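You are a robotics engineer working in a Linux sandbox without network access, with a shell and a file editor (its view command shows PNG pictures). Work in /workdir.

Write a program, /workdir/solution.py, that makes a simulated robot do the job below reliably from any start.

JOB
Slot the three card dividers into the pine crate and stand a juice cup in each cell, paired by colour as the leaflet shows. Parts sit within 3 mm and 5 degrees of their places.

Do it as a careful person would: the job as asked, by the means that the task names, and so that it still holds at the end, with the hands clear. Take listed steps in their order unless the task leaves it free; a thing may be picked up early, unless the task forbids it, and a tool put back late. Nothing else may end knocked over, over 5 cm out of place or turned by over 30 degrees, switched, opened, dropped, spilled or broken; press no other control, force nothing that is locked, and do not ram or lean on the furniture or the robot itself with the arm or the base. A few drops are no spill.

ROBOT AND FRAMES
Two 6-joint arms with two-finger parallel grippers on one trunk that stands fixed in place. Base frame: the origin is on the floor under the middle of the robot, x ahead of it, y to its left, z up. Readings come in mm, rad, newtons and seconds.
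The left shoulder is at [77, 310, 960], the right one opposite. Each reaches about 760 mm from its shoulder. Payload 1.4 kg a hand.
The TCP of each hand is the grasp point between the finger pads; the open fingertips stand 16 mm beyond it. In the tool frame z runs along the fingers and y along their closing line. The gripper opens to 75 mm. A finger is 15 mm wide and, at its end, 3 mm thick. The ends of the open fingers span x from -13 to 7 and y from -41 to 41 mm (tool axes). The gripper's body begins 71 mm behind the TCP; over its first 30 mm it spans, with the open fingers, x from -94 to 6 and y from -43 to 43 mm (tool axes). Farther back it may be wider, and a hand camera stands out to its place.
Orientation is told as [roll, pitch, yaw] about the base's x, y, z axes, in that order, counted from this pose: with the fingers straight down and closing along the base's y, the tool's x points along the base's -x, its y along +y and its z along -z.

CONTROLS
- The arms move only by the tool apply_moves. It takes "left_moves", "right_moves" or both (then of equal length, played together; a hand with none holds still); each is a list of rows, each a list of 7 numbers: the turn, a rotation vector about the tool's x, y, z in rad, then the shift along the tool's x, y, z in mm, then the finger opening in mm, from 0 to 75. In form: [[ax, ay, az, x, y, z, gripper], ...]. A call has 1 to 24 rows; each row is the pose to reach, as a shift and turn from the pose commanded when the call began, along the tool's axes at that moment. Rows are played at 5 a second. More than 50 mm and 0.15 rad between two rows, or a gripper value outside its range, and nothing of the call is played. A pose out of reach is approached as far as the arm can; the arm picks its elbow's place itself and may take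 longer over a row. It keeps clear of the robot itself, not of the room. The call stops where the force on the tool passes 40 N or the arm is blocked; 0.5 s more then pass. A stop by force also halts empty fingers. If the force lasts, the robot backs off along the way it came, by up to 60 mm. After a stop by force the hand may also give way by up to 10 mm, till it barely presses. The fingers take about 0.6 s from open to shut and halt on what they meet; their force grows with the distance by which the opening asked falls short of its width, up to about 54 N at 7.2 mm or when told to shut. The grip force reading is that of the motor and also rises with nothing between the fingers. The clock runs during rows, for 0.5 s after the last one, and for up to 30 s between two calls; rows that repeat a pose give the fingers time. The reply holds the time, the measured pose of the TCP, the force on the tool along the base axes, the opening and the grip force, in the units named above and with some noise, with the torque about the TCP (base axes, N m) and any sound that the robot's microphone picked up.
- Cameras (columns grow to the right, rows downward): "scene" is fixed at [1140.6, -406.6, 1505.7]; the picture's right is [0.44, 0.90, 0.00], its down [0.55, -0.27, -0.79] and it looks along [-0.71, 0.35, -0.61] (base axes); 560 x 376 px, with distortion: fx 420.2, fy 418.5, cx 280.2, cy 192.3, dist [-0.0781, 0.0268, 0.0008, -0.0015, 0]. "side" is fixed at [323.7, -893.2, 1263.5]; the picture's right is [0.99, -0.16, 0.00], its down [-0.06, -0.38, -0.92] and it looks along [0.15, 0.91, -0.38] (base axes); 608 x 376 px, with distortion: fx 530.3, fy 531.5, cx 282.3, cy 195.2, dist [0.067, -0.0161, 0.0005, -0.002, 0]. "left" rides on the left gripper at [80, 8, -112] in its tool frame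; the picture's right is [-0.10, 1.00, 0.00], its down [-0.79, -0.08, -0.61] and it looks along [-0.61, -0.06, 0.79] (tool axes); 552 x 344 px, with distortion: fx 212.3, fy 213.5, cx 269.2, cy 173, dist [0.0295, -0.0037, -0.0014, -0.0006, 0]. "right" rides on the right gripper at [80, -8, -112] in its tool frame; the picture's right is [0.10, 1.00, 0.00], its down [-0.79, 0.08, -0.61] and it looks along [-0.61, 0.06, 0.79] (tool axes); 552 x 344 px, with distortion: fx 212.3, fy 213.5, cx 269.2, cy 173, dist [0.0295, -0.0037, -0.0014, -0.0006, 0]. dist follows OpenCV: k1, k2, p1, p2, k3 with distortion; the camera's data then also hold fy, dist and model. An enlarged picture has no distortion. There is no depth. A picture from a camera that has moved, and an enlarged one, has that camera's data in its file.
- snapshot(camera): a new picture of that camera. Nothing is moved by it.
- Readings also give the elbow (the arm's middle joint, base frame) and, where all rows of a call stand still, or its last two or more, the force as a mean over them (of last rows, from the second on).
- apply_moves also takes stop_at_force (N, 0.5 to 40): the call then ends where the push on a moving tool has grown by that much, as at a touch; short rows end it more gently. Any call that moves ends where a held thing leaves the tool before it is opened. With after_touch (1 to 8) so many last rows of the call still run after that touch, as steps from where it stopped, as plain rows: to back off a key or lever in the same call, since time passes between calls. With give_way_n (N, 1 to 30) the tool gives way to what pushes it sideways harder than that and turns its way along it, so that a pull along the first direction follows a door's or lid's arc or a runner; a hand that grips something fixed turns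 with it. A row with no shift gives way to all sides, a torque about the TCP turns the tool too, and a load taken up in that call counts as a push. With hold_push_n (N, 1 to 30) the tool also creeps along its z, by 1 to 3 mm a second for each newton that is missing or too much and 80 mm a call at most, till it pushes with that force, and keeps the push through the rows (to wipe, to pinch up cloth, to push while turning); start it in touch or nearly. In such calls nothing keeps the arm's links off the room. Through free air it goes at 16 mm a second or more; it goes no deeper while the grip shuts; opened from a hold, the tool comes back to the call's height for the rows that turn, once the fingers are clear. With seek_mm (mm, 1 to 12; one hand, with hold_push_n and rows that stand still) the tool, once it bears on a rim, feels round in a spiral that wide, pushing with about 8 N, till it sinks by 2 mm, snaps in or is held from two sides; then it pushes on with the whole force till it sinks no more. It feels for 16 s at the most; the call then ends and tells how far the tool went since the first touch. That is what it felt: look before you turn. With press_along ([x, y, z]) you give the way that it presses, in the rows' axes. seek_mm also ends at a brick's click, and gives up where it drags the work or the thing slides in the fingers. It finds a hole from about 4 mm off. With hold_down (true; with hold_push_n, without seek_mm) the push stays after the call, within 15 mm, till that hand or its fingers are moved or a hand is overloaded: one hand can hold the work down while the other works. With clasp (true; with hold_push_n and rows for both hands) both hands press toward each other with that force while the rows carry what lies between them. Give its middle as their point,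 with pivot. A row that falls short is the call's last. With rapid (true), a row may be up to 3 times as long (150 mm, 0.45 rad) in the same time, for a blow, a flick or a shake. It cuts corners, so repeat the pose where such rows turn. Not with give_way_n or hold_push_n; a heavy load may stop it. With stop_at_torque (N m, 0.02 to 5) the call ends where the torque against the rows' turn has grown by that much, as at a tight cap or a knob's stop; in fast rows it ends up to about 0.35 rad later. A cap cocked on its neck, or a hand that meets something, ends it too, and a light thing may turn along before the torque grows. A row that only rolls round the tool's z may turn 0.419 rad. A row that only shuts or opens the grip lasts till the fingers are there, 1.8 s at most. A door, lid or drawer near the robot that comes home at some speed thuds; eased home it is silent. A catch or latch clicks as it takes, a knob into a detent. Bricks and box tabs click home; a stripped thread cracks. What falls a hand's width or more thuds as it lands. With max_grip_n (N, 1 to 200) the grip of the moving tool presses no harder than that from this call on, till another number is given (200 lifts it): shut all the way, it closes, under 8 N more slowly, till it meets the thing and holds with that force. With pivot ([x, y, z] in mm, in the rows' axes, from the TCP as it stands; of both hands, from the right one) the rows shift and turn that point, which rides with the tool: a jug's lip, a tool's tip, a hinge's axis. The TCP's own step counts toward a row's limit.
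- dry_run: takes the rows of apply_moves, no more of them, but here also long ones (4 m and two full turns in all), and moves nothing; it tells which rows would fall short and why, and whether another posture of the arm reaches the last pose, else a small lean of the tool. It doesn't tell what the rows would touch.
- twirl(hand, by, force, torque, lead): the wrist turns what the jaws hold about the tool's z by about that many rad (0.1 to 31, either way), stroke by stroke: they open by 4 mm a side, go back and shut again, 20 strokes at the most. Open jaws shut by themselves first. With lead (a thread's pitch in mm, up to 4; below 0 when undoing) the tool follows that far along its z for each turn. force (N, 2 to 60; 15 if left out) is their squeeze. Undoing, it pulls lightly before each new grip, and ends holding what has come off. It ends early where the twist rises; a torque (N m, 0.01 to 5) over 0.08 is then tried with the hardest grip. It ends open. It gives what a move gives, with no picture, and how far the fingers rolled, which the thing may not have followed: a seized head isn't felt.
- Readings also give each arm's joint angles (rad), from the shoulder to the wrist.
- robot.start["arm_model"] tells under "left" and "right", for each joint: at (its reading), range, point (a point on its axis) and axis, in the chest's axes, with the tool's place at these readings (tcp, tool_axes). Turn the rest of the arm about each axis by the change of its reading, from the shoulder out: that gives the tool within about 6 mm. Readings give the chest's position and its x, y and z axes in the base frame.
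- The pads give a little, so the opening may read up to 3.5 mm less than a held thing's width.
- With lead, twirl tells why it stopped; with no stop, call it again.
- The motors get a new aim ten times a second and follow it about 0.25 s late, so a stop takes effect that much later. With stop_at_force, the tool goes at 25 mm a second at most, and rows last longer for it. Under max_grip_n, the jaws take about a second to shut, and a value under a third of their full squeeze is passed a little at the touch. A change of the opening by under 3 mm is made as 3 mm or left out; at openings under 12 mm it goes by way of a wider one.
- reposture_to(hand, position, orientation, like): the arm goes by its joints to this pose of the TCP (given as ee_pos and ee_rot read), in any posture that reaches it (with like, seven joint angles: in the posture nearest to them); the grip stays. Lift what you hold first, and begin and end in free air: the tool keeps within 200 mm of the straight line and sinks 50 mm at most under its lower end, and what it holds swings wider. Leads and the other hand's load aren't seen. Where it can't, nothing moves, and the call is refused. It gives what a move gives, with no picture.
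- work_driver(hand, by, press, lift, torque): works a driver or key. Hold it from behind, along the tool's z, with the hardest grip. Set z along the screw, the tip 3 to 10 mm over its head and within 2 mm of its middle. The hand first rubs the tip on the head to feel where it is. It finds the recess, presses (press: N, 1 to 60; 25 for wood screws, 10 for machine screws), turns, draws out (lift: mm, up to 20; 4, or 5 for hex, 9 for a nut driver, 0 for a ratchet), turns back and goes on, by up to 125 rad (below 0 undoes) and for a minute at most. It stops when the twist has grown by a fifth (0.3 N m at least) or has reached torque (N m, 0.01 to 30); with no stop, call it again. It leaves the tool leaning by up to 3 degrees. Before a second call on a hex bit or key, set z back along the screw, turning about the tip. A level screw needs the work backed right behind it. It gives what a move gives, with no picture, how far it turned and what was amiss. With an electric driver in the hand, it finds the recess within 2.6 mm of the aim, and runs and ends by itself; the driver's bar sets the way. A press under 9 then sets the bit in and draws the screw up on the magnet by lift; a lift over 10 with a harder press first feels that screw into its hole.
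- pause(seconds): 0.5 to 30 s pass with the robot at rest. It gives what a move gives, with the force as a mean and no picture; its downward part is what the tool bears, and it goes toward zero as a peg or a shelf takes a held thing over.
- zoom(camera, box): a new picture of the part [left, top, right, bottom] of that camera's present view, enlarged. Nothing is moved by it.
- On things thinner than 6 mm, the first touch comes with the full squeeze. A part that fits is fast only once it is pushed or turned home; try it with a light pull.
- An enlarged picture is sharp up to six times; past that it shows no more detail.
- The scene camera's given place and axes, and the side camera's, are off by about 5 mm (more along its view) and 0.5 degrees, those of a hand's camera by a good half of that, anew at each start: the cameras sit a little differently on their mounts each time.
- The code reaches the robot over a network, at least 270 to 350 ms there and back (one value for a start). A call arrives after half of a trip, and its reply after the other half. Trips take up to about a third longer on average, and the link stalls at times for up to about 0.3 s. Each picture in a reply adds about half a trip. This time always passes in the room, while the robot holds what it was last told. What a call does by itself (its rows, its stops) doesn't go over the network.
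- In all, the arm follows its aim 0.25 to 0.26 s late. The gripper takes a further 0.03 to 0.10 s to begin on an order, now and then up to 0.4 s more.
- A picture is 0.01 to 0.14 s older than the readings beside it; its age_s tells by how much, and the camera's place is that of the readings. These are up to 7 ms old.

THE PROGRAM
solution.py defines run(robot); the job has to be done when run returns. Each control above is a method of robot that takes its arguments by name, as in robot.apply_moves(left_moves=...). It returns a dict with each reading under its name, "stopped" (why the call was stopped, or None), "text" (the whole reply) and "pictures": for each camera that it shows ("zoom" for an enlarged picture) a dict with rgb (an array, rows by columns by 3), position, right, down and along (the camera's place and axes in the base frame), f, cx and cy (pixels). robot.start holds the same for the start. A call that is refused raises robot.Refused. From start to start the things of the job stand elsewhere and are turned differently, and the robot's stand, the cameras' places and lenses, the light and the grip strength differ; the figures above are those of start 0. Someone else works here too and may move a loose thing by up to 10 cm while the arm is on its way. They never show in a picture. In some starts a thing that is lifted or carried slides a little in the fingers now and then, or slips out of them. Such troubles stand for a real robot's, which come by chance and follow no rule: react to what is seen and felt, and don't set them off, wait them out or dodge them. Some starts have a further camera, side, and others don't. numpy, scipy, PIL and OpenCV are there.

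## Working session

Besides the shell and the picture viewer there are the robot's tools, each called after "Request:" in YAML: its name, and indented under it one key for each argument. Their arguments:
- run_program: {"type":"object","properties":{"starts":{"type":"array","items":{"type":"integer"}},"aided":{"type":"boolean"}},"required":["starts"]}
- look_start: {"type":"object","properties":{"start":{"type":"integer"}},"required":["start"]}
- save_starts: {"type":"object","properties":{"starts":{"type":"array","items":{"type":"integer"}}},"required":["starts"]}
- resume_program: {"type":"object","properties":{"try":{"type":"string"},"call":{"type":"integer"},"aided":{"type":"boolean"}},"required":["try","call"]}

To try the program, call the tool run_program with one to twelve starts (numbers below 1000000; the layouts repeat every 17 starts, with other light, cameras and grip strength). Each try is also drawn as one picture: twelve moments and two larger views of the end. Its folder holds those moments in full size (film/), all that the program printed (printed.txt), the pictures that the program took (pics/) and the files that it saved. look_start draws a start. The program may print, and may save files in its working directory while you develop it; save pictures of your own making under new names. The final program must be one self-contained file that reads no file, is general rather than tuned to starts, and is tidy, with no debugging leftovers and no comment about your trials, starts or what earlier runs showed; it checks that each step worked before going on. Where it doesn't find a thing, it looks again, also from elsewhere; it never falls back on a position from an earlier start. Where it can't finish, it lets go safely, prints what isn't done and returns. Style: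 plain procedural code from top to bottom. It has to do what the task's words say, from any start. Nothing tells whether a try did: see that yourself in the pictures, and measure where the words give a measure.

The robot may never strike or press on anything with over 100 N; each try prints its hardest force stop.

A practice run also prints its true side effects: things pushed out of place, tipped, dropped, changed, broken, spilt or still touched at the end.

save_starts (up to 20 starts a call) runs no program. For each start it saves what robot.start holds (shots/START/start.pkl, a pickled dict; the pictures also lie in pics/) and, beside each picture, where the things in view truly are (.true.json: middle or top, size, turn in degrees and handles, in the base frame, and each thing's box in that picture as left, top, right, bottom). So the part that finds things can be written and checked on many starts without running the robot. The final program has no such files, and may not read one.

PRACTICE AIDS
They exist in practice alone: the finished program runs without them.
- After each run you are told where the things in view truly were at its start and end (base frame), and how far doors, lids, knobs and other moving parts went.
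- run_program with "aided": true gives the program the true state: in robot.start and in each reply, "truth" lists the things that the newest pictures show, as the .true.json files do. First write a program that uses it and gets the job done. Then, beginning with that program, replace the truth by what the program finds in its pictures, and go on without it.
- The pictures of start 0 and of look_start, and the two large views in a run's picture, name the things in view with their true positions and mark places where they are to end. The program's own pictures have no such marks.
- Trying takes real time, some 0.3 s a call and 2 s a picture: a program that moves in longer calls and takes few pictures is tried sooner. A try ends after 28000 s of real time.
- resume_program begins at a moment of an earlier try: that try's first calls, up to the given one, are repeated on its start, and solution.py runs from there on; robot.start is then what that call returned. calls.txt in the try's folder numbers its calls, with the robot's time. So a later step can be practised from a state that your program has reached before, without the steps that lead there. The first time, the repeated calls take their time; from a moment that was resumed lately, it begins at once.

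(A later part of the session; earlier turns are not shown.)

```bash
cd /workdir && ls && wc -l dev/p*.py dev/dbg.py && cat dev/p1_geom.py dev/p2_vis.py
```

```text
build.sh
dev
dev_v10
mk.sh
mont.py
pics
runs
shots
show_starts.py
solution.py
start0
sumlog.py
v
  240 dev/p1_geom.py
  247 dev/p2_vis.py
  221 dev/p3_arm.py
  134 dev/p4_find.py
  130 dev/p5_look.py
  135 dev/p6_work.py
  438 dev/p7_set.py
  218 dev/p8_lost.py
   44 dev/p9_run.py
   75 dev/dbg.py
 1882 total
import cv2
import numpy as np
from scipy.ndimage import gaussian_filter1d
from scipy.spatial import ConvexHull
from scipy.spatial.transform import Rotation

RANDOM = np.random.default_rng(1)
UP = np.array([0.0, 0.0, 1.0])
TABLE_Z = 740.0


# ---------------------------------------------------------------- poses (4 x 4, mm)

def turn(vector):
    return Rotation.from_rotvec(np.asarray(vector, float)).as_matrix()


def turn_of(matrix):
    return Rotation.from_matrix(matrix[:3, :3]).as_rotvec()


def pose(position=(0, 0, 0), rotation=np.eye(3)):
    result = np.eye(4)
    result[:3, :3] = rotation
    result[:3, 3] = position
    return result


def shift(x=0.0, y=0.0, z=0.0):
    return pose((x, y, z))


def spin(degrees):
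    return pose(rotation=turn(UP * np.radians(degrees)))


def roll(degrees):
    return pose(rotation=turn((np.radians(degrees), 0, 0)))


def on_table(x, y, yaw):
    return shift(x, y, TABLE_Z) @ spin(yaw)


def inverse(frame):
    return pose(-frame[:3, :3].T @ frame[:3, 3], frame[:3, :3].T)


def carry(frame, points):
    return np.asarray(points, float) @ frame[:3, :3].T + frame[:3, 3]


def yaw_of(frame):
    return np.degrees(np.arctan2(frame[1, 0], frame[0, 0]))


def lean_of(frame):
    return np.degrees(np.arccos(np.clip(frame[2, 2], -1, 1)))


def wrapped(degrees):
    return (degrees + 180) % 360 - 180


def levelled(frame):
    return on_table(frame[0, 3], frame[1, 3], yaw_of(frame))


def nudged(frame, twist):
    return frame @ pose(twist[3:], turn(twist[:3]))


def twist_between(first, second):
    step = inverse(first) @ second
    return np.r_[turn_of(step), step[:3, 3]]


def about(pivot, covariance):
    """The covariance of a body's twist, given that of a frame (the pivot) fixed in the body."""
    adjoint = np.zeros((6, 6))
    adjoint[:3, :3] = adjoint[3:, 3:] = pivot[:3, :3]
    adjoint[3:, :3] = np.cross(pivot[:3, 3], pivot[:3, :3].T).T
    return adjoint @ covariance @ adjoint.T


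def doubt(degrees, millimetres, pivot=np.eye(4)):
    return about(pivot, np.diag(np.r_[np.radians(np.ones(3) * degrees), np.ones(3) * millimetres] ** 2))


def tool_pose(position, yaw=0.0, tilt=0.0):
    """Fingers down, heading along yaw (away from the camera), their tips swung ahead by tilt."""
    return pose(position) @ spin(yaw) @ pose(rotation=turn((0, np.radians(180 - tilt), 0)))


def uprighting(axis):
    """The least turn that brings this axis upright."""
    hinge = np.cross(axis, UP)
    return turn(hinge * np.arctan2(np.linalg.norm(hinge), axis[2]) / max(np.linalg.norm(hinge), 1e-9))


# ---------------------------------------------------------------- shapes of the things

def solid(points):
    return np.unique(np.round(ConvexHull(np.asarray(points, float)).equations, 5), axis=0)


def corners(xs, ys, zs):
    return np.array([(x, y, z) for x in xs for y in ys for z in zs], float)


def ring(points):
    points = np.asarray(points, float)
    return list(zip(points, np.roll(points, -1, axis=0)))


def rectangle(x, y, z):
    return ring([(x, y, z), (-x, y, z), (-x, -y, z), (x, -y, z)])


def circle(radius, z, count=32):
    angles = np.arange(count) * 2 * np.pi / count
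    return np.stack([radius * np.cos(angles), radius * np.sin(angles), np.full(count, z)], 1)


def dotted(lines, spacing=8.0):
    dots = [np.linspace(a, b, int(np.linalg.norm(b - a) / spacing) + 1, endpoint=False) for a, b in lines]
    return np.concatenate([np.zeros((0, 3)), *dots])


def shape(lines, solids, **more):
    """Edges that show in pictures, dots along them, and convex solids that hide what is behind."""
    lines = np.array(lines, float).reshape(-1, 2, 3)
    return dict(lines=lines, dots=dotted(lines), solids=list(solids), **more)


def screen(body):
    """The body as a mere hindrance to the view."""
    return shape([], body["solids"])


def joined(*placed):
    """One rigid shape made of (shape, pose) pairs."""
    lines = [carry(frame, part["lines"]) for part, frame in placed]
    solids = [planes @ inverse(frame) for part, frame in placed for planes in part["solids"]]
    return shape(np.concatenate(lines), solids)


CRATE_X, CRATE_Y, CRATE_TOP, WALL, FLOOR = 109.0, 74.5, 52.0, 7.0, 6.0
PITCH = 69.0
LABEL_X, LABEL_FOOT = 60.0, 13.0
BOARD_X, BOARD_Y, BOARD_TOP = 105.0, 85.0, 6.0
HOLDER_X, HOLDER_TOP, HOLDER_WIDTH = 50.5, 22.0, 16.0
CARD_HEIGHT, LONG_HALF, SHORT_HALF = 62.0, 101.0, 66.5
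CUP_RADIUS, CUP_HEIGHT, CUP_MOUTH = 25.6, 88.0, 23.05
CUP_PROFILE = np.array([(23.65, 3.1), (24.25, 15.0), (25.0, 30.0), (26.0, 50.0), (25.85, 70.0), (CUP_RADIUS, CUP_HEIGHT)])


def crate_shape():
    """Origin under the crate's middle, x along it, the label on the -y side."""
    inner_x, inner_y = CRATE_X - WALL, CRATE_Y - WALL
    lines = rectangle(CRATE_X, CRATE_Y, CRATE_TOP) + rectangle(inner_x, inner_y, CRATE_TOP)
    lines += rectangle(inner_x, inner_y, FLOOR) + rectangle(CRATE_X, CRATE_Y, 0)
    lines.append(((-LABEL_X, -CRATE_Y, LABEL_FOOT), (LABEL_X, -CRATE_Y, LABEL_FOOT)))
    solids = [solid(corners((-CRATE_X, CRATE_X), (-CRATE_Y, CRATE_Y), (0, FLOOR)))]
    for s in (-1, 1):
        solids.append(solid(corners((s * inner_x, s * CRATE_X), (-CRATE_Y, CRATE_Y), (0, CRATE_TOP))))
        solids.append(solid(corners((-CRATE_X, CRATE_X), (s * inner_y, s * CRATE_Y), (0, CRATE_TOP))))
        fold = (s * LABEL_X, -CRATE_Y, CRATE_TOP)
        lines += [(fold, (s * LABEL_X, -inner_y, CRATE_TOP)), (fold, (s * LABEL_X, -CRATE_Y, LABEL_FOOT))]
        for y in (-CRATE_Y, CRATE_Y):
            lines.append(((s * CRATE_X, y, 0), (s * CRATE_X, y, CRATE_TOP)))
    ribs = []
    for s in (-1, 1):
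        side = [(2.0 * s, FLOOR), (2.0 * s, 45.3), (4.45 * s, 50.5), (7.2 * s, 50.5), (7.2 * s, FLOOR)]
        face, back = ([(u, depth, z) for u, z in side] for depth in (5.0, 0.0))
        ribs.append((shape(ring(face) + [(face[2], back[2]), (face[3], back[3]), (back[2], back[3])],
                           [solid(face + back)]), np.eye(4)))
    groove = joined(*ribs)
    places = [shift(s * inner_x) @ spin(90 * s) for s in (-1, 1)]
    places += [shift(s * PITCH / 2, t * inner_y) @ spin(90 + 90 * t) for s in (-1, 1) for t in (-1, 1)]
    return joined((shape(lines, solids), np.eye(4)), *[(groove, place) for place in places])


def card_shape(half, slots, slots_up):
    """Origin in the middle of the foot edge, x along the card."""
    bevel, gap, mouth, throat, depth = 2.5, 2.1, 4.6, 4.5, 31.0
    edge = [(-half, bevel), (-half + bevel, 0)]
    for x in slots:
        edge += [(x - mouth, 0), (x - gap, throat), (x - gap, depth),
                 (x + gap, depth), (x + gap, throat), (x + mouth, 0)]
    edge += [(half - bevel, 0), (half, bevel), (half, CARD_HEIGHT - bevel), (half - bevel, CARD_HEIGHT),
             (-half + bevel, CARD_HEIGHT), (-half, CARD_HEIGHT - bevel)]
    if slots_up:
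        edge = [(x, CARD_HEIGHT - z) for x, z in edge]
    front, back = ([(x, y, z) for x, z in edge] for y in (-1.5, 1.5))
    limits = [-half] + [x + s * gap for x in slots for s in (-1, 1)] + [half]
    spine = (0, CARD_HEIGHT - depth) if slots_up else (depth, CARD_HEIGHT)
    solids = [solid([p for p in front + back if low <= p[0] <= high])
              for low, high in zip(limits[::2], limits[1::2])]
    solids.append(solid(corners((-half + bevel, half - bevel), (-1.5, 1.5), spine)))
    return shape(ring(front) + ring(back) + list(zip(front, back)), solids, half=half)


def cup_shape():
    """Origin in the middle of the foot. The edges that show depend on the eye: see lines_seen."""
    lines = ring(circle(CUP_RADIUS, CUP_HEIGHT)) + ring(circle(CUP_PROFILE[0, 0], 0))
    return shape(lines, [solid(np.concatenate([circle(r, z, 16) for r, z in CUP_PROFILE[[0, 3, 5]]]))], round=True)


def board_shape():
    """The dividers' board with its holders. Origin under its middle, x along the cards."""
    lines = rectangle(BOARD_X, BOARD_Y, BOARD_TOP)
    parts = [(shape(lines, [solid(corners((-BOARD_X, BOARD_X), (-BOARD_Y, BOARD_Y), (0, BOARD_TOP)))]), np.eye(4))]
    holder = shape(rectangle(8, 3, HOLDER_TOP), [solid(corners((-8, 8), (-3, 3), (BOARD_TOP, HOLDER_TOP)))])
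    places = [shift(x, y + s) for x in (-HOLDER_X, HOLDER_X) for y in (-60, 0, 60) for s in (-5, 5)]
    return joined(*parts, *[(holder, place) for place in places])


def gripper_hulls(opening):
    """Generous hulls of the two fingers and the gripper's body, in the tool frame."""
    hulls = [corners((-97, 6), (-46, 46), (-130, -65))]
    for s in (-1, 1):
        inner = s * max(opening / 2 - 2, 0.3)
        hulls.append(np.r_[corners((-14, 8), (inner, inner + 7 * s), (17,)),
                           corners((-75, 6), (inner, inner + 29 * s), (-64,))])
    return hulls


def hand_solids(opening):
    """The whole hand, with its wrist, its camera and the camera's bracket."""
    wrist = corners((-85, 5), (-42, 42), (-260, -130))
    camera = np.r_[corners((62, 104), (-30, 30), (-140, -94)), corners((0,), (-22, 22), (-135, -95))]
    return [solid(hull) for hull in gripper_hulls(opening) + [wrist, camera]]


CRATE = crate_shape()
LONG_CARD = card_shape(LONG_HALF, (-PITCH / 2, PITCH / 2), True)
SHORT_CARD = card_shape(SHORT_HALF, (0.0,), False)
CUP = cup_shape()
BOARD = board_shape()


# ---------------------------------------------------------------- pictures

def make_view(picture):
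    """An undistorted picture with its camera; 'free' marks the pixels that show the room."""
    focal = np.array([picture["f"], picture.get("fy", picture["f"])], float)
    centre = np.array([picture["cx"], picture["cy"]], float) - 0.5
    rgb = np.ascontiguousarray(picture["rgb"])
    free = np.ones(rgb.shape[:2], np.uint8)
    if picture.get("dist") is not None:
        lens = np.array([[focal[0], 0, centre[0]], [0, focal[1], centre[1]], [0, 0, 1]])
        grid = cv2.initUndistortRectifyMap(lens, np.array(picture["dist"], float), None, lens,
                                           rgb.shape[1::-1], cv2.CV_32FC1)
        rgb = cv2.remap(rgb, *grid, cv2.INTER_CUBIC, borderMode=cv2.BORDER_REPLICATE)
        free = cv2.remap(free, *grid, cv2.INTER_NEAREST)
    free = cv2.erode(free, np.ones((7, 7), np.uint8), borderValue=0)
    axes = Rotation.from_matrix(np.array([picture["right"], picture["down"], picture["along"]]).T)
    return dict(rgb=rgb, focal=focal, centre=centre, pose=pose(picture["position"], axes.as_matrix()),
                log=cv2.GaussianBlur(np.log(rgb.astype(np.float32) + 20), (0, 0), 0.7),
                inside=free > 0, free=free > 0, own=[])


def pixels(view, in_camera):
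    return in_camera[..., :2] / np.maximum(in_camera[..., 2:], 1.0) * view["focal"] + view["centre"]


def pixels_of(view, points):
    return pixels(view, carry(inverse(view["pose"]), points))


def look_up(image, spots, layer=None):
    column = np.clip(np.rint(spots[..., 0]), 0, image.shape[-1] - 1).astype(int)
    row = np.clip(np.rint(spots[..., 1]), 0, image.shape[-2] - 1).astype(int)
    return image[row, column] if layer is None else image[layer, row, column]


def block_out(view, hulls):
    """Notes things that ride with the camera; the hulls are given in the view's frame."""
    covered = np.zeros(view["free"].shape, np.uint8)
    for hull in hulls:
        in_camera = carry(inverse(view["pose"]), hull)
        view["own"].append(solid(in_camera))
        spots = np.clip(pixels(view, in_camera), -20000, 20000).astype(np.int32)
        cv2.fillConvexPoly(covered, cv2.convexHull(spots), 1)
    view["free"] = view["free"] & (covered == 0)


def hidden(points, solids, slack=0.25):
    """Which points (camera frame) lie behind one of the convex solids (camera frame)."""
    planes = np.concatenate(solids)
    starts = np.cumsum([0] + [len(s) for s in solids[:-1]])
    rate = planes[:, :3] @ points.T
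    crossing = -(planes[:, 3:] + slack) / np.where(np.abs(rate) < 1e-9, 1e-9, rate)
    enters = np.maximum.reduceat(np.where(rate < 0, crossing, 0), starts)
    leaves = np.minimum.reduceat(np.where(rate >= 0, crossing, 1), starts)
    return (enters < leaves).any(0)


def lines_seen(body, eye):
    """The body's edges. A cup shows its mouth, its far lip, its near foot and two flanks."""
    if not body.get("round"):
        return body["lines"]
    radius, height = CUP_PROFILE.T
    away = max(np.hypot(eye[0], eye[1]), 1.0)
    angle = np.arccos(np.clip((radius + np.gradient(radius, height) * (eye[2] - height)) / away, -1, 1))
    curves = [circle(CUP_MOUTH, CUP_HEIGHT)[np.arange(33) % 32], circle(CUP_RADIUS, CUP_HEIGHT)[8:25],
              circle(radius[0], height[0])[np.arange(-7, 8)]]
    curves += [np.stack([radius * np.cos(angle), s * radius * np.sin(angle), height], 1) for s in (-1, 1)]
    lines = np.concatenate([np.stack([curve[:-1], curve[1:]], 1) for curve in curves])
    return carry(spin(np.degrees(np.arctan2(eye[1], eye[0]))), lines)


def outline(view, body, frame, others=(), spacing=10.0):
    """Points along the body's edges that the view shows, with each one's stretch of edge."""
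    to_camera = inverse(view["pose"]) @ frame
    lines = lines_seen(body, inverse(to_camera)[:3, 3])
    ends = pixels(view, carry(to_camera, lines))
    counts = np.clip(np.linalg.norm(ends[:, 1] - ends[:, 0], axis=1) / spacing + 0.7, 0, 80).astype(int)
    line = np.repeat(np.arange(len(lines)), counts)
    index = np.arange(len(line)) - np.repeat(np.cumsum(counts) - counts, counts)
    stretch = (lines[line, 1] - lines[line, 0]) / counts[line, None]
    points = lines[line, 0] + stretch * (index[:, None] + 0.5)
    in_camera = carry(to_camera, points)
    keep = (in_camera[:, 2] > 20) & look_up(view["inside"], pixels(view, in_camera))
    solids = list(view["own"])
    for other, place in [(body, frame), *others]:
        from_camera = inverse(place) @ view["pose"]
        solids += [planes @ from_camera for planes in other["solids"]]
    keep[keep] = ~hidden(in_camera[keep], solids)
    return points[keep], stretch[keep]


def edge_geometry(view, frame, points, stretch):
    """Pixel, stretch in pixels, normal, and the normal motion per unit of the body's twist."""
    to_camera = inverse(view["pose"]) @ frame
    in_camera = carry(to_camera, points)
    spots = pixels(view, in_camera)
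    along = pixels(view, carry(to_camera, points + stretch / 2)) \
        - pixels(view, carry(to_camera, points - stretch / 2))
    normal = along[:, ::-1] * (1, -1) / np.maximum(np.linalg.norm(along, axis=1, keepdims=True), 1e-6)
    scaled = normal * view["focal"] / in_camera[:, 2:]
    slope = np.c_[scaled, -(scaled * in_camera[:, :2]).sum(1) / in_camera[:, 2]] @ to_camera[:3, :3]
    return spots, along, normal, np.c_[np.cross(points, slope), slope]


def crispness(fine, broad):
    """How far a colour gradient stands out from its smooth surroundings, from 0 to 1."""
    size = np.sqrt((fine * fine).sum(-1)) + 1e-6
    excess = np.maximum(size - 0.8 * np.maximum((broad * fine).sum(-1), 0) / size, 0)
    return excess / (excess + 0.03), excess


def nearest_edges(view, spots, along, normal, reach):
    """Distance along each normal to the likeliest edge, and that edge's strength."""
    steps = np.arange(-np.ceil(reach) - 6, np.ceil(reach) + 6.1, 0.5)
    grid = spots[:, None, None] + normal[:, None, None] * steps[None, :, None, None] \
        + along[:, None, None] * np.linspace(-0.36, 0.36, 5)[None, None, :, None]
    grid = grid.astype(np.float32).reshape(len(spots), -1, 2)
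    profile = cv2.remap(view["log"], grid[..., 0], grid[..., 1], cv2.INTER_LINEAR,
                        borderMode=cv2.BORDER_REPLICATE).reshape(len(spots), len(steps), 5, 3).mean(2)
    fine = gaussian_filter1d(profile, 1.0, axis=1, order=1) * 2
    strength, size = crispness(fine, gaussian_filter1d(fine, 6.0, axis=1))
    peak = (size >= np.roll(size, 1, 1)) & (size > np.roll(size, -1, 1)) & (np.abs(steps) <= reach + 0.5)
    merit = peak * strength * np.exp(-0.5 * (steps / (0.7 * reach)) ** 2)
    best = np.clip(merit.argmax(1), 1, len(steps) - 2)
    rows = np.arange(len(spots))
    before, at, after = (size[rows, best + k] for k in (-1, 0, 1))
    fraction = np.clip((before - after) / np.minimum(2 * (before - 2 * at + after), -1e-9), -0.5, 0.5)
    return steps[best] + fraction / 2, strength[rows, best] * peak[rows, best]


def refine(views, body, frame, expected, spread, others=(), reaches=(3.0, 2.0, 1.5, 1.0)):
    """Lays the body's edges on the pictures' edges. Gives the pose, its covariance,
    the match from 0 to 1 and the number of edge points in view."""
    stiffness = np.linalg.inv(spread)
    finest = min(view["focal"][0] for view in views)
    for reach in reaches:
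        found = []
        for view in views:
            points, stretch = outline(view, body, frame, others)
            if len(points):
                spots, along, normal, slopes = edge_geometry(view, frame, points, stretch)
                scale = reach * (view["focal"][0] / finest) ** 0.7
                offset, strength = nearest_edges(view, spots, along, normal, scale)
                found.append(np.c_[slopes, offset, strength, np.full(len(points), scale)])
        if not found:
            return dict(pose=expected, spread=spread, match=0.0, count=0)
        found = np.concatenate(found)
        slopes, (offset, strength, scale) = found[:, :6], found[:, 6:].T
        pull = stiffness @ twist_between(frame, expected)
        twist = np.zeros(6)
        for _ in range(5):
            weight = strength ** 2 / (1 + ((offset - slopes @ twist) / (0.45 * scale)) ** 2) ** 2
            twist = np.linalg.solve(slopes.T * weight @ slopes + stiffness, slopes.T * weight @ offset + pull)
        frame = nudged(frame, twist)
    match = np.mean(strength * np.exp(-0.5 * ((offset - slopes @ twist) / 0.8) ** 2))
    return dict(pose=frame, spread=np.linalg.inv(slopes.T * weight @ slopes + stiffness),
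                match=match, count=len(found))


DIRECTIONS = 12


def edge_maps(view, blur):
    """For each edge direction, how near a crisp edge lies to each pixel, less what is usual there."""
    if "edges" not in view:
        across_x = cv2.Sobel(view["log"], cv2.CV_32F, 1, 0, ksize=1) / 2
        across_y = cv2.Sobel(view["log"], cv2.CV_32F, 0, 1, ksize=1) / 2
        x, y = np.meshgrid(np.arange(-5, 6), np.arange(-5, 6))
        view["edges"] = {0: []}
        for angle in np.arange(DIRECTIONS) * np.pi / DIRECTIONS:
            c, s = float(np.cos(angle)), float(np.sin(angle))
            kernel = np.exp(-0.5 * ((c * x + s * y) / 0.5) ** 2 - 0.5 * ((c * y - s * x) / 2.8) ** 2)
            fine = cv2.filter2D(c * across_x + s * across_y, -1, (kernel / kernel.sum()).astype(np.float32))
            view["edges"][0].append(crispness(fine, cv2.GaussianBlur(fine, (0, 0), 2.5))[0] * view["free"])
    if blur not in view["edges"]:
        free = view["free"].astype(np.float32)
        share = cv2.blur(free, (31, 31)) + 1e-3
        layers = [cv2.GaussianBlur(layer, (0, 0), blur) for layer in view["edges"][0]]
        view["edges"][blur] = np.array([(layer - cv2.blur(layer, (31, 31)) / share) * free for layer in layers]) \
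            * max(1.0, blur) ** 0.7
    return view["edges"][blur]


def spots_under(view, frame, twists, points):
    """Pixels of the body's points for each of many twists of its pose."""
    to_camera = inverse(view["pose"]) @ frame
    turns = (to_camera[:3, :3] @ turn(twists[:, :3])).astype(np.float32)
    places = carry(to_camera, twists[:, 3:]).astype(np.float32)
    return pixels(view, points.astype(np.float32) @ turns.transpose(0, 2, 1) + places[:, None])


def locate(views, body, expected, spread, others=(), patches=()):
    """Searches round the expected pose, from broad to fine, and refines the best candidates.
    Patches are (points, map, weight): parts of the body that should lie where a map of the first view is high."""
    samples, slopes = [], np.zeros((0, 6))
    for view in views:
        points, stretch = outline(view, body, expected, others, 8.0)
        chosen = RANDOM.permutation(len(points))[:260 // len(views)]
        if len(chosen):
            _, _, normal, slope = edge_geometry(view, expected, points[chosen], stretch[chosen])
            layer = np.rint(np.arctan2(normal[:, 1], normal[:, 0]) / np.pi * DIRECTIONS).astype(int) % DIRECTIONS
            samples.append((view, points[chosen], layer))
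            slopes = np.r_[slopes, slope]
    if len(slopes) < 12:
        return dict(pose=expected, spread=spread, match=0.0, count=0, colour=0.0)
    stiffness, motion = np.linalg.inv(spread), slopes.T @ slopes / len(slopes)

    def colour(twists):
        total = np.zeros(len(twists))
        for patch, values, weight in patches:
            total += weight * look_up(values, spots_under(views[0], expected, twists, patch)).mean(1)
        return total

    def colour_and_prior(twists):
        return colour(twists) - 0.003 * ((twists @ stiffness) * twists).sum(1)

    def merit(twists, blur):
        edges = sum(look_up(edge_maps(view, blur), spots_under(view, expected, twists, points), layer).sum(1)
                    for view, points, layer in samples)
        return edges / len(slopes) + colour_and_prior(twists)

    def scatter(covariance, count):
        return RANDOM.standard_normal((count, 6)) @ np.linalg.cholesky(covariance).T

    wide = np.sqrt(np.trace(motion @ spread)) > 6
    twists = np.r_[np.zeros((1, 6)), scatter(spread * 1.4, 8000 if wide else 1500)]
    values = merit(twists, 3.0 if wide else 1.6)
    stages = ((160, 3.0, 3.0), (120, 2.2, 1.6), (80, 1.5, 1.6)) if wide else ()
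    for keep, step, blur in stages + ((50, 1.2, 1.6), (40, 0.9, 0.8), (24, 0.6, 0.8)):
        twists = twists[np.argsort(-values)[:keep]]
        for _ in range(2):
            steps = scatter(np.linalg.inv(motion * 4 / step ** 2 + stiffness * 4), keep * 20).reshape(keep, 20, 6)
            steps[:, 0] = 0
            brood = twists[:, None] + steps
            values = merit(brood.reshape(-1, 6), blur).reshape(keep, 20)
            twists, values = brood[np.arange(keep), values.argmax(1)], values.max(1)
    distinct = []
    for twist in twists[np.argsort(-values)]:
        if len(distinct) < 4 and all((twist - t) @ motion @ (twist - t) > 1.5 ** 2 for t in distinct):
            distinct.append(twist)
    results = [refine(views, body, nudged(expected, twist), expected, spread, others, (2.5, 1.8, 1.3, 1.0))
               for twist in distinct]
    twists = np.array([twist_between(expected, fit["pose"]) for fit in results])
    best = int(np.argmax(colour_and_prior(twists) + [fit["match"] for fit in results]))
    return dict(results[best], colour=colour(twists)[best])
```

```bash
cd /workdir && cat dev/p3_arm.py dev/p4_find.py
```

```text
# ---------------------------------------------------------------- arms

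FINGERS_DOWN = np.diag([-1.0, 1.0, -1.0])
CLEAR_Z = 885.0


def reading(reply, name):
    rotation = Rotation.from_euler("xyz", reply[name + "_ee_rot"]).as_matrix()
    return pose(reply[name + "_ee_pos"], rotation @ FINGERS_DOWN)


def make_arm(robot, name):
    """read: the pose that the motors tell. slant and lift: what the pictures add to it.
    load: what is held, with its pose in the tool frame as 'grip'. had: where the load last was."""
    read = reading(robot.start, name)
    camera = make_view(robot.start["pictures"].get(name) or robot.snapshot(camera=name)["pictures"][name])
    side = 1 if name == "left" else -1
    return dict(robot=robot, name=name, side=side, base=np.array([60.0, 300.0 * side, 960.0]), read=read,
                slant=np.eye(3), lift=0.0, jaws=75.0, opening=robot.start[name + "_opening"], force=np.zeros(3),
                load=None, had=None, camera=camera, mount=inverse(read) @ camera["pose"])


def bearing_of(arm, frame):
    away = frame[:3, 3] - arm["base"]
    return np.degrees(np.arctan2(away[1], away[0]))


def slant_at(arm, frame):
    outward = spin(bearing_of(arm, frame))[:3, :3]
    return outward @ arm["slant"] @ outward.T


def tool_of(arm):
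    read = arm["read"]
    return pose(read[:3, 3] + UP * arm["lift"], slant_at(arm, read) @ read[:3, :3])


def as_read(arm, tool):
    return pose(tool[:3, 3] - UP * arm["lift"], slant_at(arm, tool).T @ tool[:3, :3])


def level_by(arm, view, frame, height):
    """Corrects the arm's readings and the view by a thing known to stand level at this height.
    Gives the thing's corrected pose."""
    before, read = tool_of(arm), arm["read"]
    raw = read @ inverse(before) @ frame
    upright, outward = uprighting(raw[:3, 2]), spin(bearing_of(arm, read))[:3, :3]
    arm["slant"] = outward.T @ upright @ outward
    arm["lift"] = height - read[2, 3] - (upright @ (raw[:3, 3] - read[:3, 3]))[2]
    change = tool_of(arm) @ inverse(before)
    view["pose"] = change @ view["pose"]
    return change @ frame


def reach_left(arm, tool):
    """How far, in about mm, this pose lies within the arm's reach and its joints' ranges."""
    tool = as_read(arm, tool)
    wrist = carry(tool, (-44.0, 0.0, -166.3)) - arm["base"]
    outward = np.r_[wrist[:2], 0] / np.hypot(*wrist[:2])
    sideways = np.array([-outward[1], outward[0], 0.0])
    swing = tool[:3, 2] @ sideways
    link = (tool[:3, 2] - swing * sideways) / np.sqrt(max(1 - swing ** 2, 1e-6))
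    joint = wrist - 74.0 * link
    out, up = joint @ outward - 20.0, joint[2]
    span = np.hypot(out, up)
    forearm = np.arctan2(out, up) + np.arccos(np.clip((span ** 2 + 252.2 ** 2 - 264.0 ** 2) / (504.4 * span), -1, 1))
    pitch = np.arctan2(link @ outward, link[2]) % (2 * np.pi) - forearm - 0.24
    twist = np.arccos(np.clip(-tool[:3, 0] @ np.cross(link, sideways), -1, 1))
    return min(504.0 - span, out - 110.0, 300 * (1.46 - abs(pitch)), 300 * (1.94 - twist), 300 * (0.9 - abs(swing)))


def within_reach(arm, tool):
    """The pose, drawn toward the shoulder as far as the arm needs."""
    inward = spin(bearing_of(arm, tool))[:3, 0] * -6.0
    for _ in range(25):
        nearer = pose(inward) @ tool
        if reach_left(arm, tool) >= 0 or reach_left(arm, nearer) < reach_left(arm, tool) + 1:
            break
        tool = nearer
    return tool


def holds(arm):
    load = arm["load"]
    return load is not None and not load["gone"] and load["least"] < arm["opening"] < load["most"]


def play(arm, aims, rest, **options):
    """Runs through these poses, counted from where the arm now rests. Tells whether nothing stopped it."""
    name, start, aims = arm["name"], arm["read"], list(aims) + [aims[-1]] * rest
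    for first in range(0, len(aims), 24):
        part = aims[first:first + 24]
        rows = [[*map(float, twist_between(start, aim)), float(arm["jaws"])] for aim in part]
        reply = arm["robot"].apply_moves(**{name + "_moves": rows}, **options)
        arm["read"], arm["opening"] = reading(reply, name), reply[name + "_opening"]
        arm["force"], start = np.array(reply[name + "_wrist_force"]), part[-1]
        slipped = arm["load"] is not None and "left the tool" in (reply["stopped"] or "")
        if slipped or holds(arm):
            arm["had"], arm["load"]["gone"] = tool_of(arm) @ arm["load"]["grip"], slipped
        if reply["stopped"]:
            return False
    return True


def eased(start, end, stride):
    """A straight line with a slow beginning and a slow end."""
    twist = twist_between(start, end)
    count = int(np.ceil(1.5 * max(np.linalg.norm(twist[3:]) / stride, np.linalg.norm(twist[:3]) / 0.12, 0.1)))
    shares = (np.arange(count) + 1) / count
    return [nudged(start, twist * share * share * (3 - 2 * share)) for share in shares]


def move(arm, *goals, stride=36.0, rest=2):
    """Takes the tool through these poses along straight lines."""
    aims = [arm["read"]]
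    for goal in goals:
        aims += eased(aims[-1], as_read(arm, goal), stride)
    return play(arm, aims[1:], rest)


def home_in(arm, goal, tolerance=1.0):
    """Small steps through free air, till the tool rests at the goal in spite of the joints' friction."""
    for _ in range(9):
        miss = twist_between(tool_of(arm), goal)
        size = np.linalg.norm(miss * (100, 100, 100, 1, 1, 1))
        if size < tolerance:
            break
        if not move(arm, nudged(tool_of(arm), miss * (1.0 if size > 5 else 0.6)), stride=12.0, rest=1):
            return False
    return True


def sink(arm, goal, stride=5.0, up=UP):
    """Straight down to the goal in steps, steering back to the line. Where something bars the way,
    it takes the push off again and fails."""
    lag, pushes = 0.0, []
    for _ in range(int(np.ceil(max((tool_of(arm) - goal)[:3, 3] @ up - 1, 0) / stride))):
        start = tool_of(arm)
        height = (start - goal)[:3, 3] @ up
        drop = min(stride, height)
        steered = nudged(start, 0.6 * twist_between(start, pose(up * height) @ goal))
        if not move(arm, pose(up * -drop) @ steered, stride=6.0, rest=1):
            return False
        lag = 0.8 * lag + (tool_of(arm) - start)[:3, 3] @ up + drop
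        pushes.append(arm["force"] @ up)
        if lag > 7 or pushes[-1] > np.median(pushes[:3]) + 10:
            move(arm, pose(up * max(lag, 3.0)) @ tool_of(arm), stride=6.0)
            return False
    return True


def feel_down(arm, depth, up):
    """Lowers the fingertips in small steps. Where they meet something, they stay barely in touch with it."""
    top, shortfalls = tool_of(arm), []
    for step in range(int(depth / 1.5) + 3):
        start = tool_of(arm)
        gone = (top - start)[:3, 3] @ up
        if gone > depth - 0.7:
            return
        steered = nudged(start, 0.3 * twist_between(start, pose(up * -gone) @ top))
        move(arm, pose(up * -1.5) @ steered, stride=6.0, rest=1)
        shortfalls.append(1.5 - (start - tool_of(arm))[:3, 3] @ up)
        if step > 2 and sum(shortfalls[-2:]) > 2.2:
            move(arm, pose(up * sum(shortfalls[-3:])) @ tool_of(arm), stride=6.0)
            return


def heading_of(tool):
    return wrapped(np.degrees(np.arctan2(tool[1, 1], tool[0, 1])) - 90)


def go(arm, goal, clear=CLEAR_Z):
    """Up to the clear height, over to the goal and down. The wrist turns the way that it can."""
    start = tool_of(arm)
    up, over = (within_reach(arm, shift(z=max(clear - end[2, 3], 0)) @ end) for end in (start, goal))
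    stops = [up] if start[2, 3] < clear - 8 else []
    swing = heading_of(over) - heading_of(up)
    if abs(swing) > 120:
        middle = pose((up[:3, 3] + over[:3, 3]) / 2) @ spin(swing / 2) @ pose(rotation=up[:3, :3])
        stops.append(within_reach(arm, middle))
    return move(arm, *stops, over) and move(arm, goal, stride=24.0)


def set_jaws(arm, opening, **options):
    arm["jaws"] = opening
    return play(arm, [arm["read"]], 2, **options)


def own_hulls(arm):
    return [carry(tool_of(arm), hull) for hull in gripper_hulls(arm["opening"])]


def zoom_box(arm, points, margin):
    """The part of the hand camera's picture that shows these points, with a margin in pixels."""
    camera = dict(arm["camera"], pose=tool_of(arm) @ arm["mount"], own=[])
    block_out(camera, own_hulls(arm))
    size = np.array(camera["rgb"].shape[1::-1], float)
    spots = pixels_of(camera, points)
    spots = spots[look_up(camera["free"], spots)]
    if len(spots) < 3:
        return None
    low, high = spots.min(0) - margin, spots.max(0) + margin
    half = size * np.clip(np.max((high - low) / size), 0.2, 0.8) / 2
    middle = np.clip((low + high) / 2, half, size - half)
    return [int(v) for v in np.r_[middle - half, middle + half]]


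def take_view(arm, points=None, margin=8.0):
    """A picture from the hand, enlarged round the points if there are any."""
    robot, name = arm["robot"], arm["name"]
    box = None if points is None else zoom_box(arm, points, margin)
    if box is None:
        view = make_view(robot.snapshot(camera=name)["pictures"][name])
    else:
        view = make_view(robot.zoom(camera=name, box=box)["pictures"]["zoom"])
    arm["read"] = view["pose"] @ inverse(arm["mount"])
    view["pose"] = tool_of(arm) @ arm["mount"]
    block_out(view, own_hulls(arm))
    return view


# ---------------------------------------------------------------- finding things anywhere on the table

COLOURS = ("teal", "yellow", "orange")
GOOD_MATCH, FAIR_MATCH = 0.52, 0.40


def ramp(values, low, high):
    return np.clip((values - low) / (high - low), 0, 1)


def colour_maps(view):
    """How well each pixel fits each colour, with the light's cast taken from the table's wood."""
    if "colours" not in view:
        smooth = cv2.GaussianBlur(view["rgb"].astype(np.float32) / 255, (0, 0), 0.7)
        hue, saturation, value = cv2.split(cv2.cvtColor(smooth, cv2.COLOR_RGB2HSV))
        wood = view["free"] & (hue > 22) & (hue < 52) & (saturation > 0.25) & (saturation < 0.68) & (value > 0.4)
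        wood[wood.shape[0] * 2 // 3:] = False
        light = 0.8
        if wood.mean() > 0.03:
            typical = np.median(smooth[wood], axis=0)
            cast = (np.array([1.0, 0.79, 0.48]) * typical[0] / typical) ** (1.0, 0.8, 0.4)
            smooth, light = smooth * cast.astype(np.float32), typical[0]
            hue, saturation, value = cv2.split(cv2.cvtColor(smooth, cv2.COLOR_RGB2HSV))
        hue = wrapped(hue - 60) + 60
        vivid = ramp(saturation, 0.5, 0.68) * ramp(value, 0.06, 0.12)
        maps = dict(red=ramp(hue, -25, -15) * ramp(hue, 26, 16) * ramp(saturation, 0.4, 0.55),
                    orange=ramp(hue, 6, 11) * ramp(hue, 29, 24) * vivid,
                    yellow=ramp(hue, 39, 43) * ramp(hue, 68, 60) * vivid,
                    teal=ramp(hue, 85, 120) * ramp(hue, 215, 200) * ramp(saturation, 0.15, 0.35),
                    grey=ramp(saturation, 0.55, 0.38),
                    dark=ramp(saturation, 0.66, 0.5) * ramp(value / light, 0.8, 0.62))
        view["colours"] = {name: (values * view["free"]).astype(np.float32) for name, values in maps.items()}
        view["colours"]["bright"] = (ramp(value / light, 0.55, 0.75) * view["free"]).astype(np.float32)
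    return view["colours"]


def crate_patches(view):
    red = colour_maps(view)["red"]
    across = np.linspace(-54, 54, 9)
    label = np.r_[corners(across, (-CRATE_Y,), (19, 46)), corners(across, (-CRATE_Y + 3.5,), (CRATE_TOP,))]
    beside = np.r_[corners((-85, -70, 70, 85), (-CRATE_Y,), (30, 48)), corners(across, (-50,), (CRATE_TOP,)),
                   corners(across, (-CRATE_Y - 10,), (0,))]
    return [(label, red, 0.3), (beside, red, -0.3)]


def rack_patches(view):
    maps = colour_maps(view)
    inside = np.r_[corners(np.linspace(-97, 97, 9), (-78, -68), (BOARD_TOP,)),
                   corners((-97, -82, 82, 97), np.linspace(-50, 20, 5), (BOARD_TOP,))]
    outside = np.r_[corners(np.linspace(-97, 97, 7), (-101,), (0,)),
                    corners((-118, 118), np.linspace(-80, 30, 5), (0,))]
    return [(inside, maps["dark"], 0.3), (outside, maps["dark"], -0.2), (outside, maps["bright"], 0.1)]


def cup_patches(view, colour=None, bearing=0.0):
    """For a cup that the camera sees at this bearing, counted from the cup's x axis."""
    maps = colour_maps(view)
    paint = maps[colour] if colour else np.max([maps[name] for name in COLOURS], axis=0)
    near = [point for z in (70, 77, 84) for point in circle(CUP_RADIUS, z, 18) if point[0] < -5]
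    mouth = np.r_[circle(17, CUP_HEIGHT, 10), circle(8, CUP_HEIGHT, 5)]
    return [(carry(spin(bearing), near), paint, 0.2), (circle(CUP_RADIUS - 1.3, CUP_HEIGHT, 20), paint, 0.1),
            (mouth, maps["grey"], 0.15), (mouth, paint, -0.15)]


def patches_of(view, thing, frame):
    if "colour" not in thing:
        return thing["patches"](view) if "patches" in thing else ()
    eye = carry(inverse(frame), view["pose"][:3, 3])
    return cup_patches(view, thing["colour"], np.degrees(np.arctan2(-eye[1], -eye[0])))


def scan(view, patches, places, height, count, apart):
    """The places (x, y, yaw) at which the patches fit the picture best."""
    twists = np.zeros((len(places), 6))
    twists[:, 2], twists[:, 3:5] = np.radians(places[:, 2]), places[:, :2]
    merit = np.zeros(len(places))
    for first in range(0, len(places), 20000):
        part = slice(first, first + 20000)
        for points, values, weight in patches:
            spots = spots_under(view, shift(z=height), twists[part], points)
            merit[part] += weight * look_up(values, spots).mean(1)
    best = []
    while len(best) < count and merit.max() > 0.1:
        x, y, yaw = places[merit.argmax()]
        best.append(shift(x, y, height) @ spin(yaw))
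        merit[np.hypot(places[:, 0] - x, places[:, 1] - y) < apart] = 0
    return best


def table_grid(step, yaws):
    return corners(np.arange(170, 800, step), np.arange(-700, 760, step), yaws)


def sighting_doubt(view, frame, point, yaw):
    """The doubt in a pose when only the direction to one point of the thing is well known."""
    ray = np.asarray(point) - carry(inverse(frame), view["pose"][:3, 3])
    away = np.linalg.norm(ray)
    along_ray = pose(point, uprighting(ray / away).T)
    return doubt((3, 3, yaw), 0.1, pose(point)) + doubt(0.1, (4, 4, 0.05 * away), along_ray)


def stands_level(view, frame, height):
    """Whether a fitted pose can be that of a thing on the table, given how far the readings may be off."""
    away = np.linalg.norm(frame[:3, 3] - view["pose"][:3, 3])
    return lean_of(frame) < 11 and abs(frame[2, 3] - height) < 18 + 0.11 * away


def spot_flat_thing(view, thing, body):
    """The best fit of the crate or the dividers' board anywhere in the picture, or None."""
    patches = thing["patches"](view)
    fits = [locate([view], body, frame, sighting_doubt(view, frame, thing["mark"], 6), (), patches)
            for frame in scan(view, patches, table_grid(8.0, np.arange(-162, -17, 8)), TABLE_Z, 3, 60)]
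    fits = [fit for fit in fits if stands_level(view, fit["pose"], TABLE_Z) and fit["count"] > 25]
    return max(fits, key=lambda fit: fit["match"] + fit["colour"], default=None)


def spot_cups(view):
    """The upright cups in the picture."""
    places, height = table_grid(4.0, (0,)), TABLE_Z + BOARD_TOP
    places[:, 2] = np.degrees(np.arctan2(places[:, 1] - view["pose"][1, 3], places[:, 0] - view["pose"][0, 3]))
    cups = []
    for frame in scan(view, cup_patches(view), places, height, 12, 42):
        near = pixels_of(view, carry(frame, cup_patches(view)[0][0]))
        colour = max(COLOURS, key=lambda name: look_up(colour_maps(view)[name], near).mean())
        fit = locate([view], CUP, frame, sighting_doubt(view, frame, (0, 0, CUP_HEIGHT), 0.1),
                     [(CUP, cup["pose"]) for cup in cups], cup_patches(view, colour))
        rim = carry(fit["pose"], (0, 0, CUP_HEIGHT))
        if fit["match"] > FAIR_MATCH and fit["colour"] > 0.2 and stands_level(view, fit["pose"], height) \
                and all(np.linalg.norm(cup["pose"][:2, 3] - rim[:2]) > 40 for cup in cups):
            cups.append(dict(name=colour + " cup", colour=colour, body=CUP, pose=shift(rim[0], rim[1], height),
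                             merit=fit["match"] + 3 * fit["colour"], seen={}))
    return sorted(cups, key=lambda cup: -cup["merit"])
```

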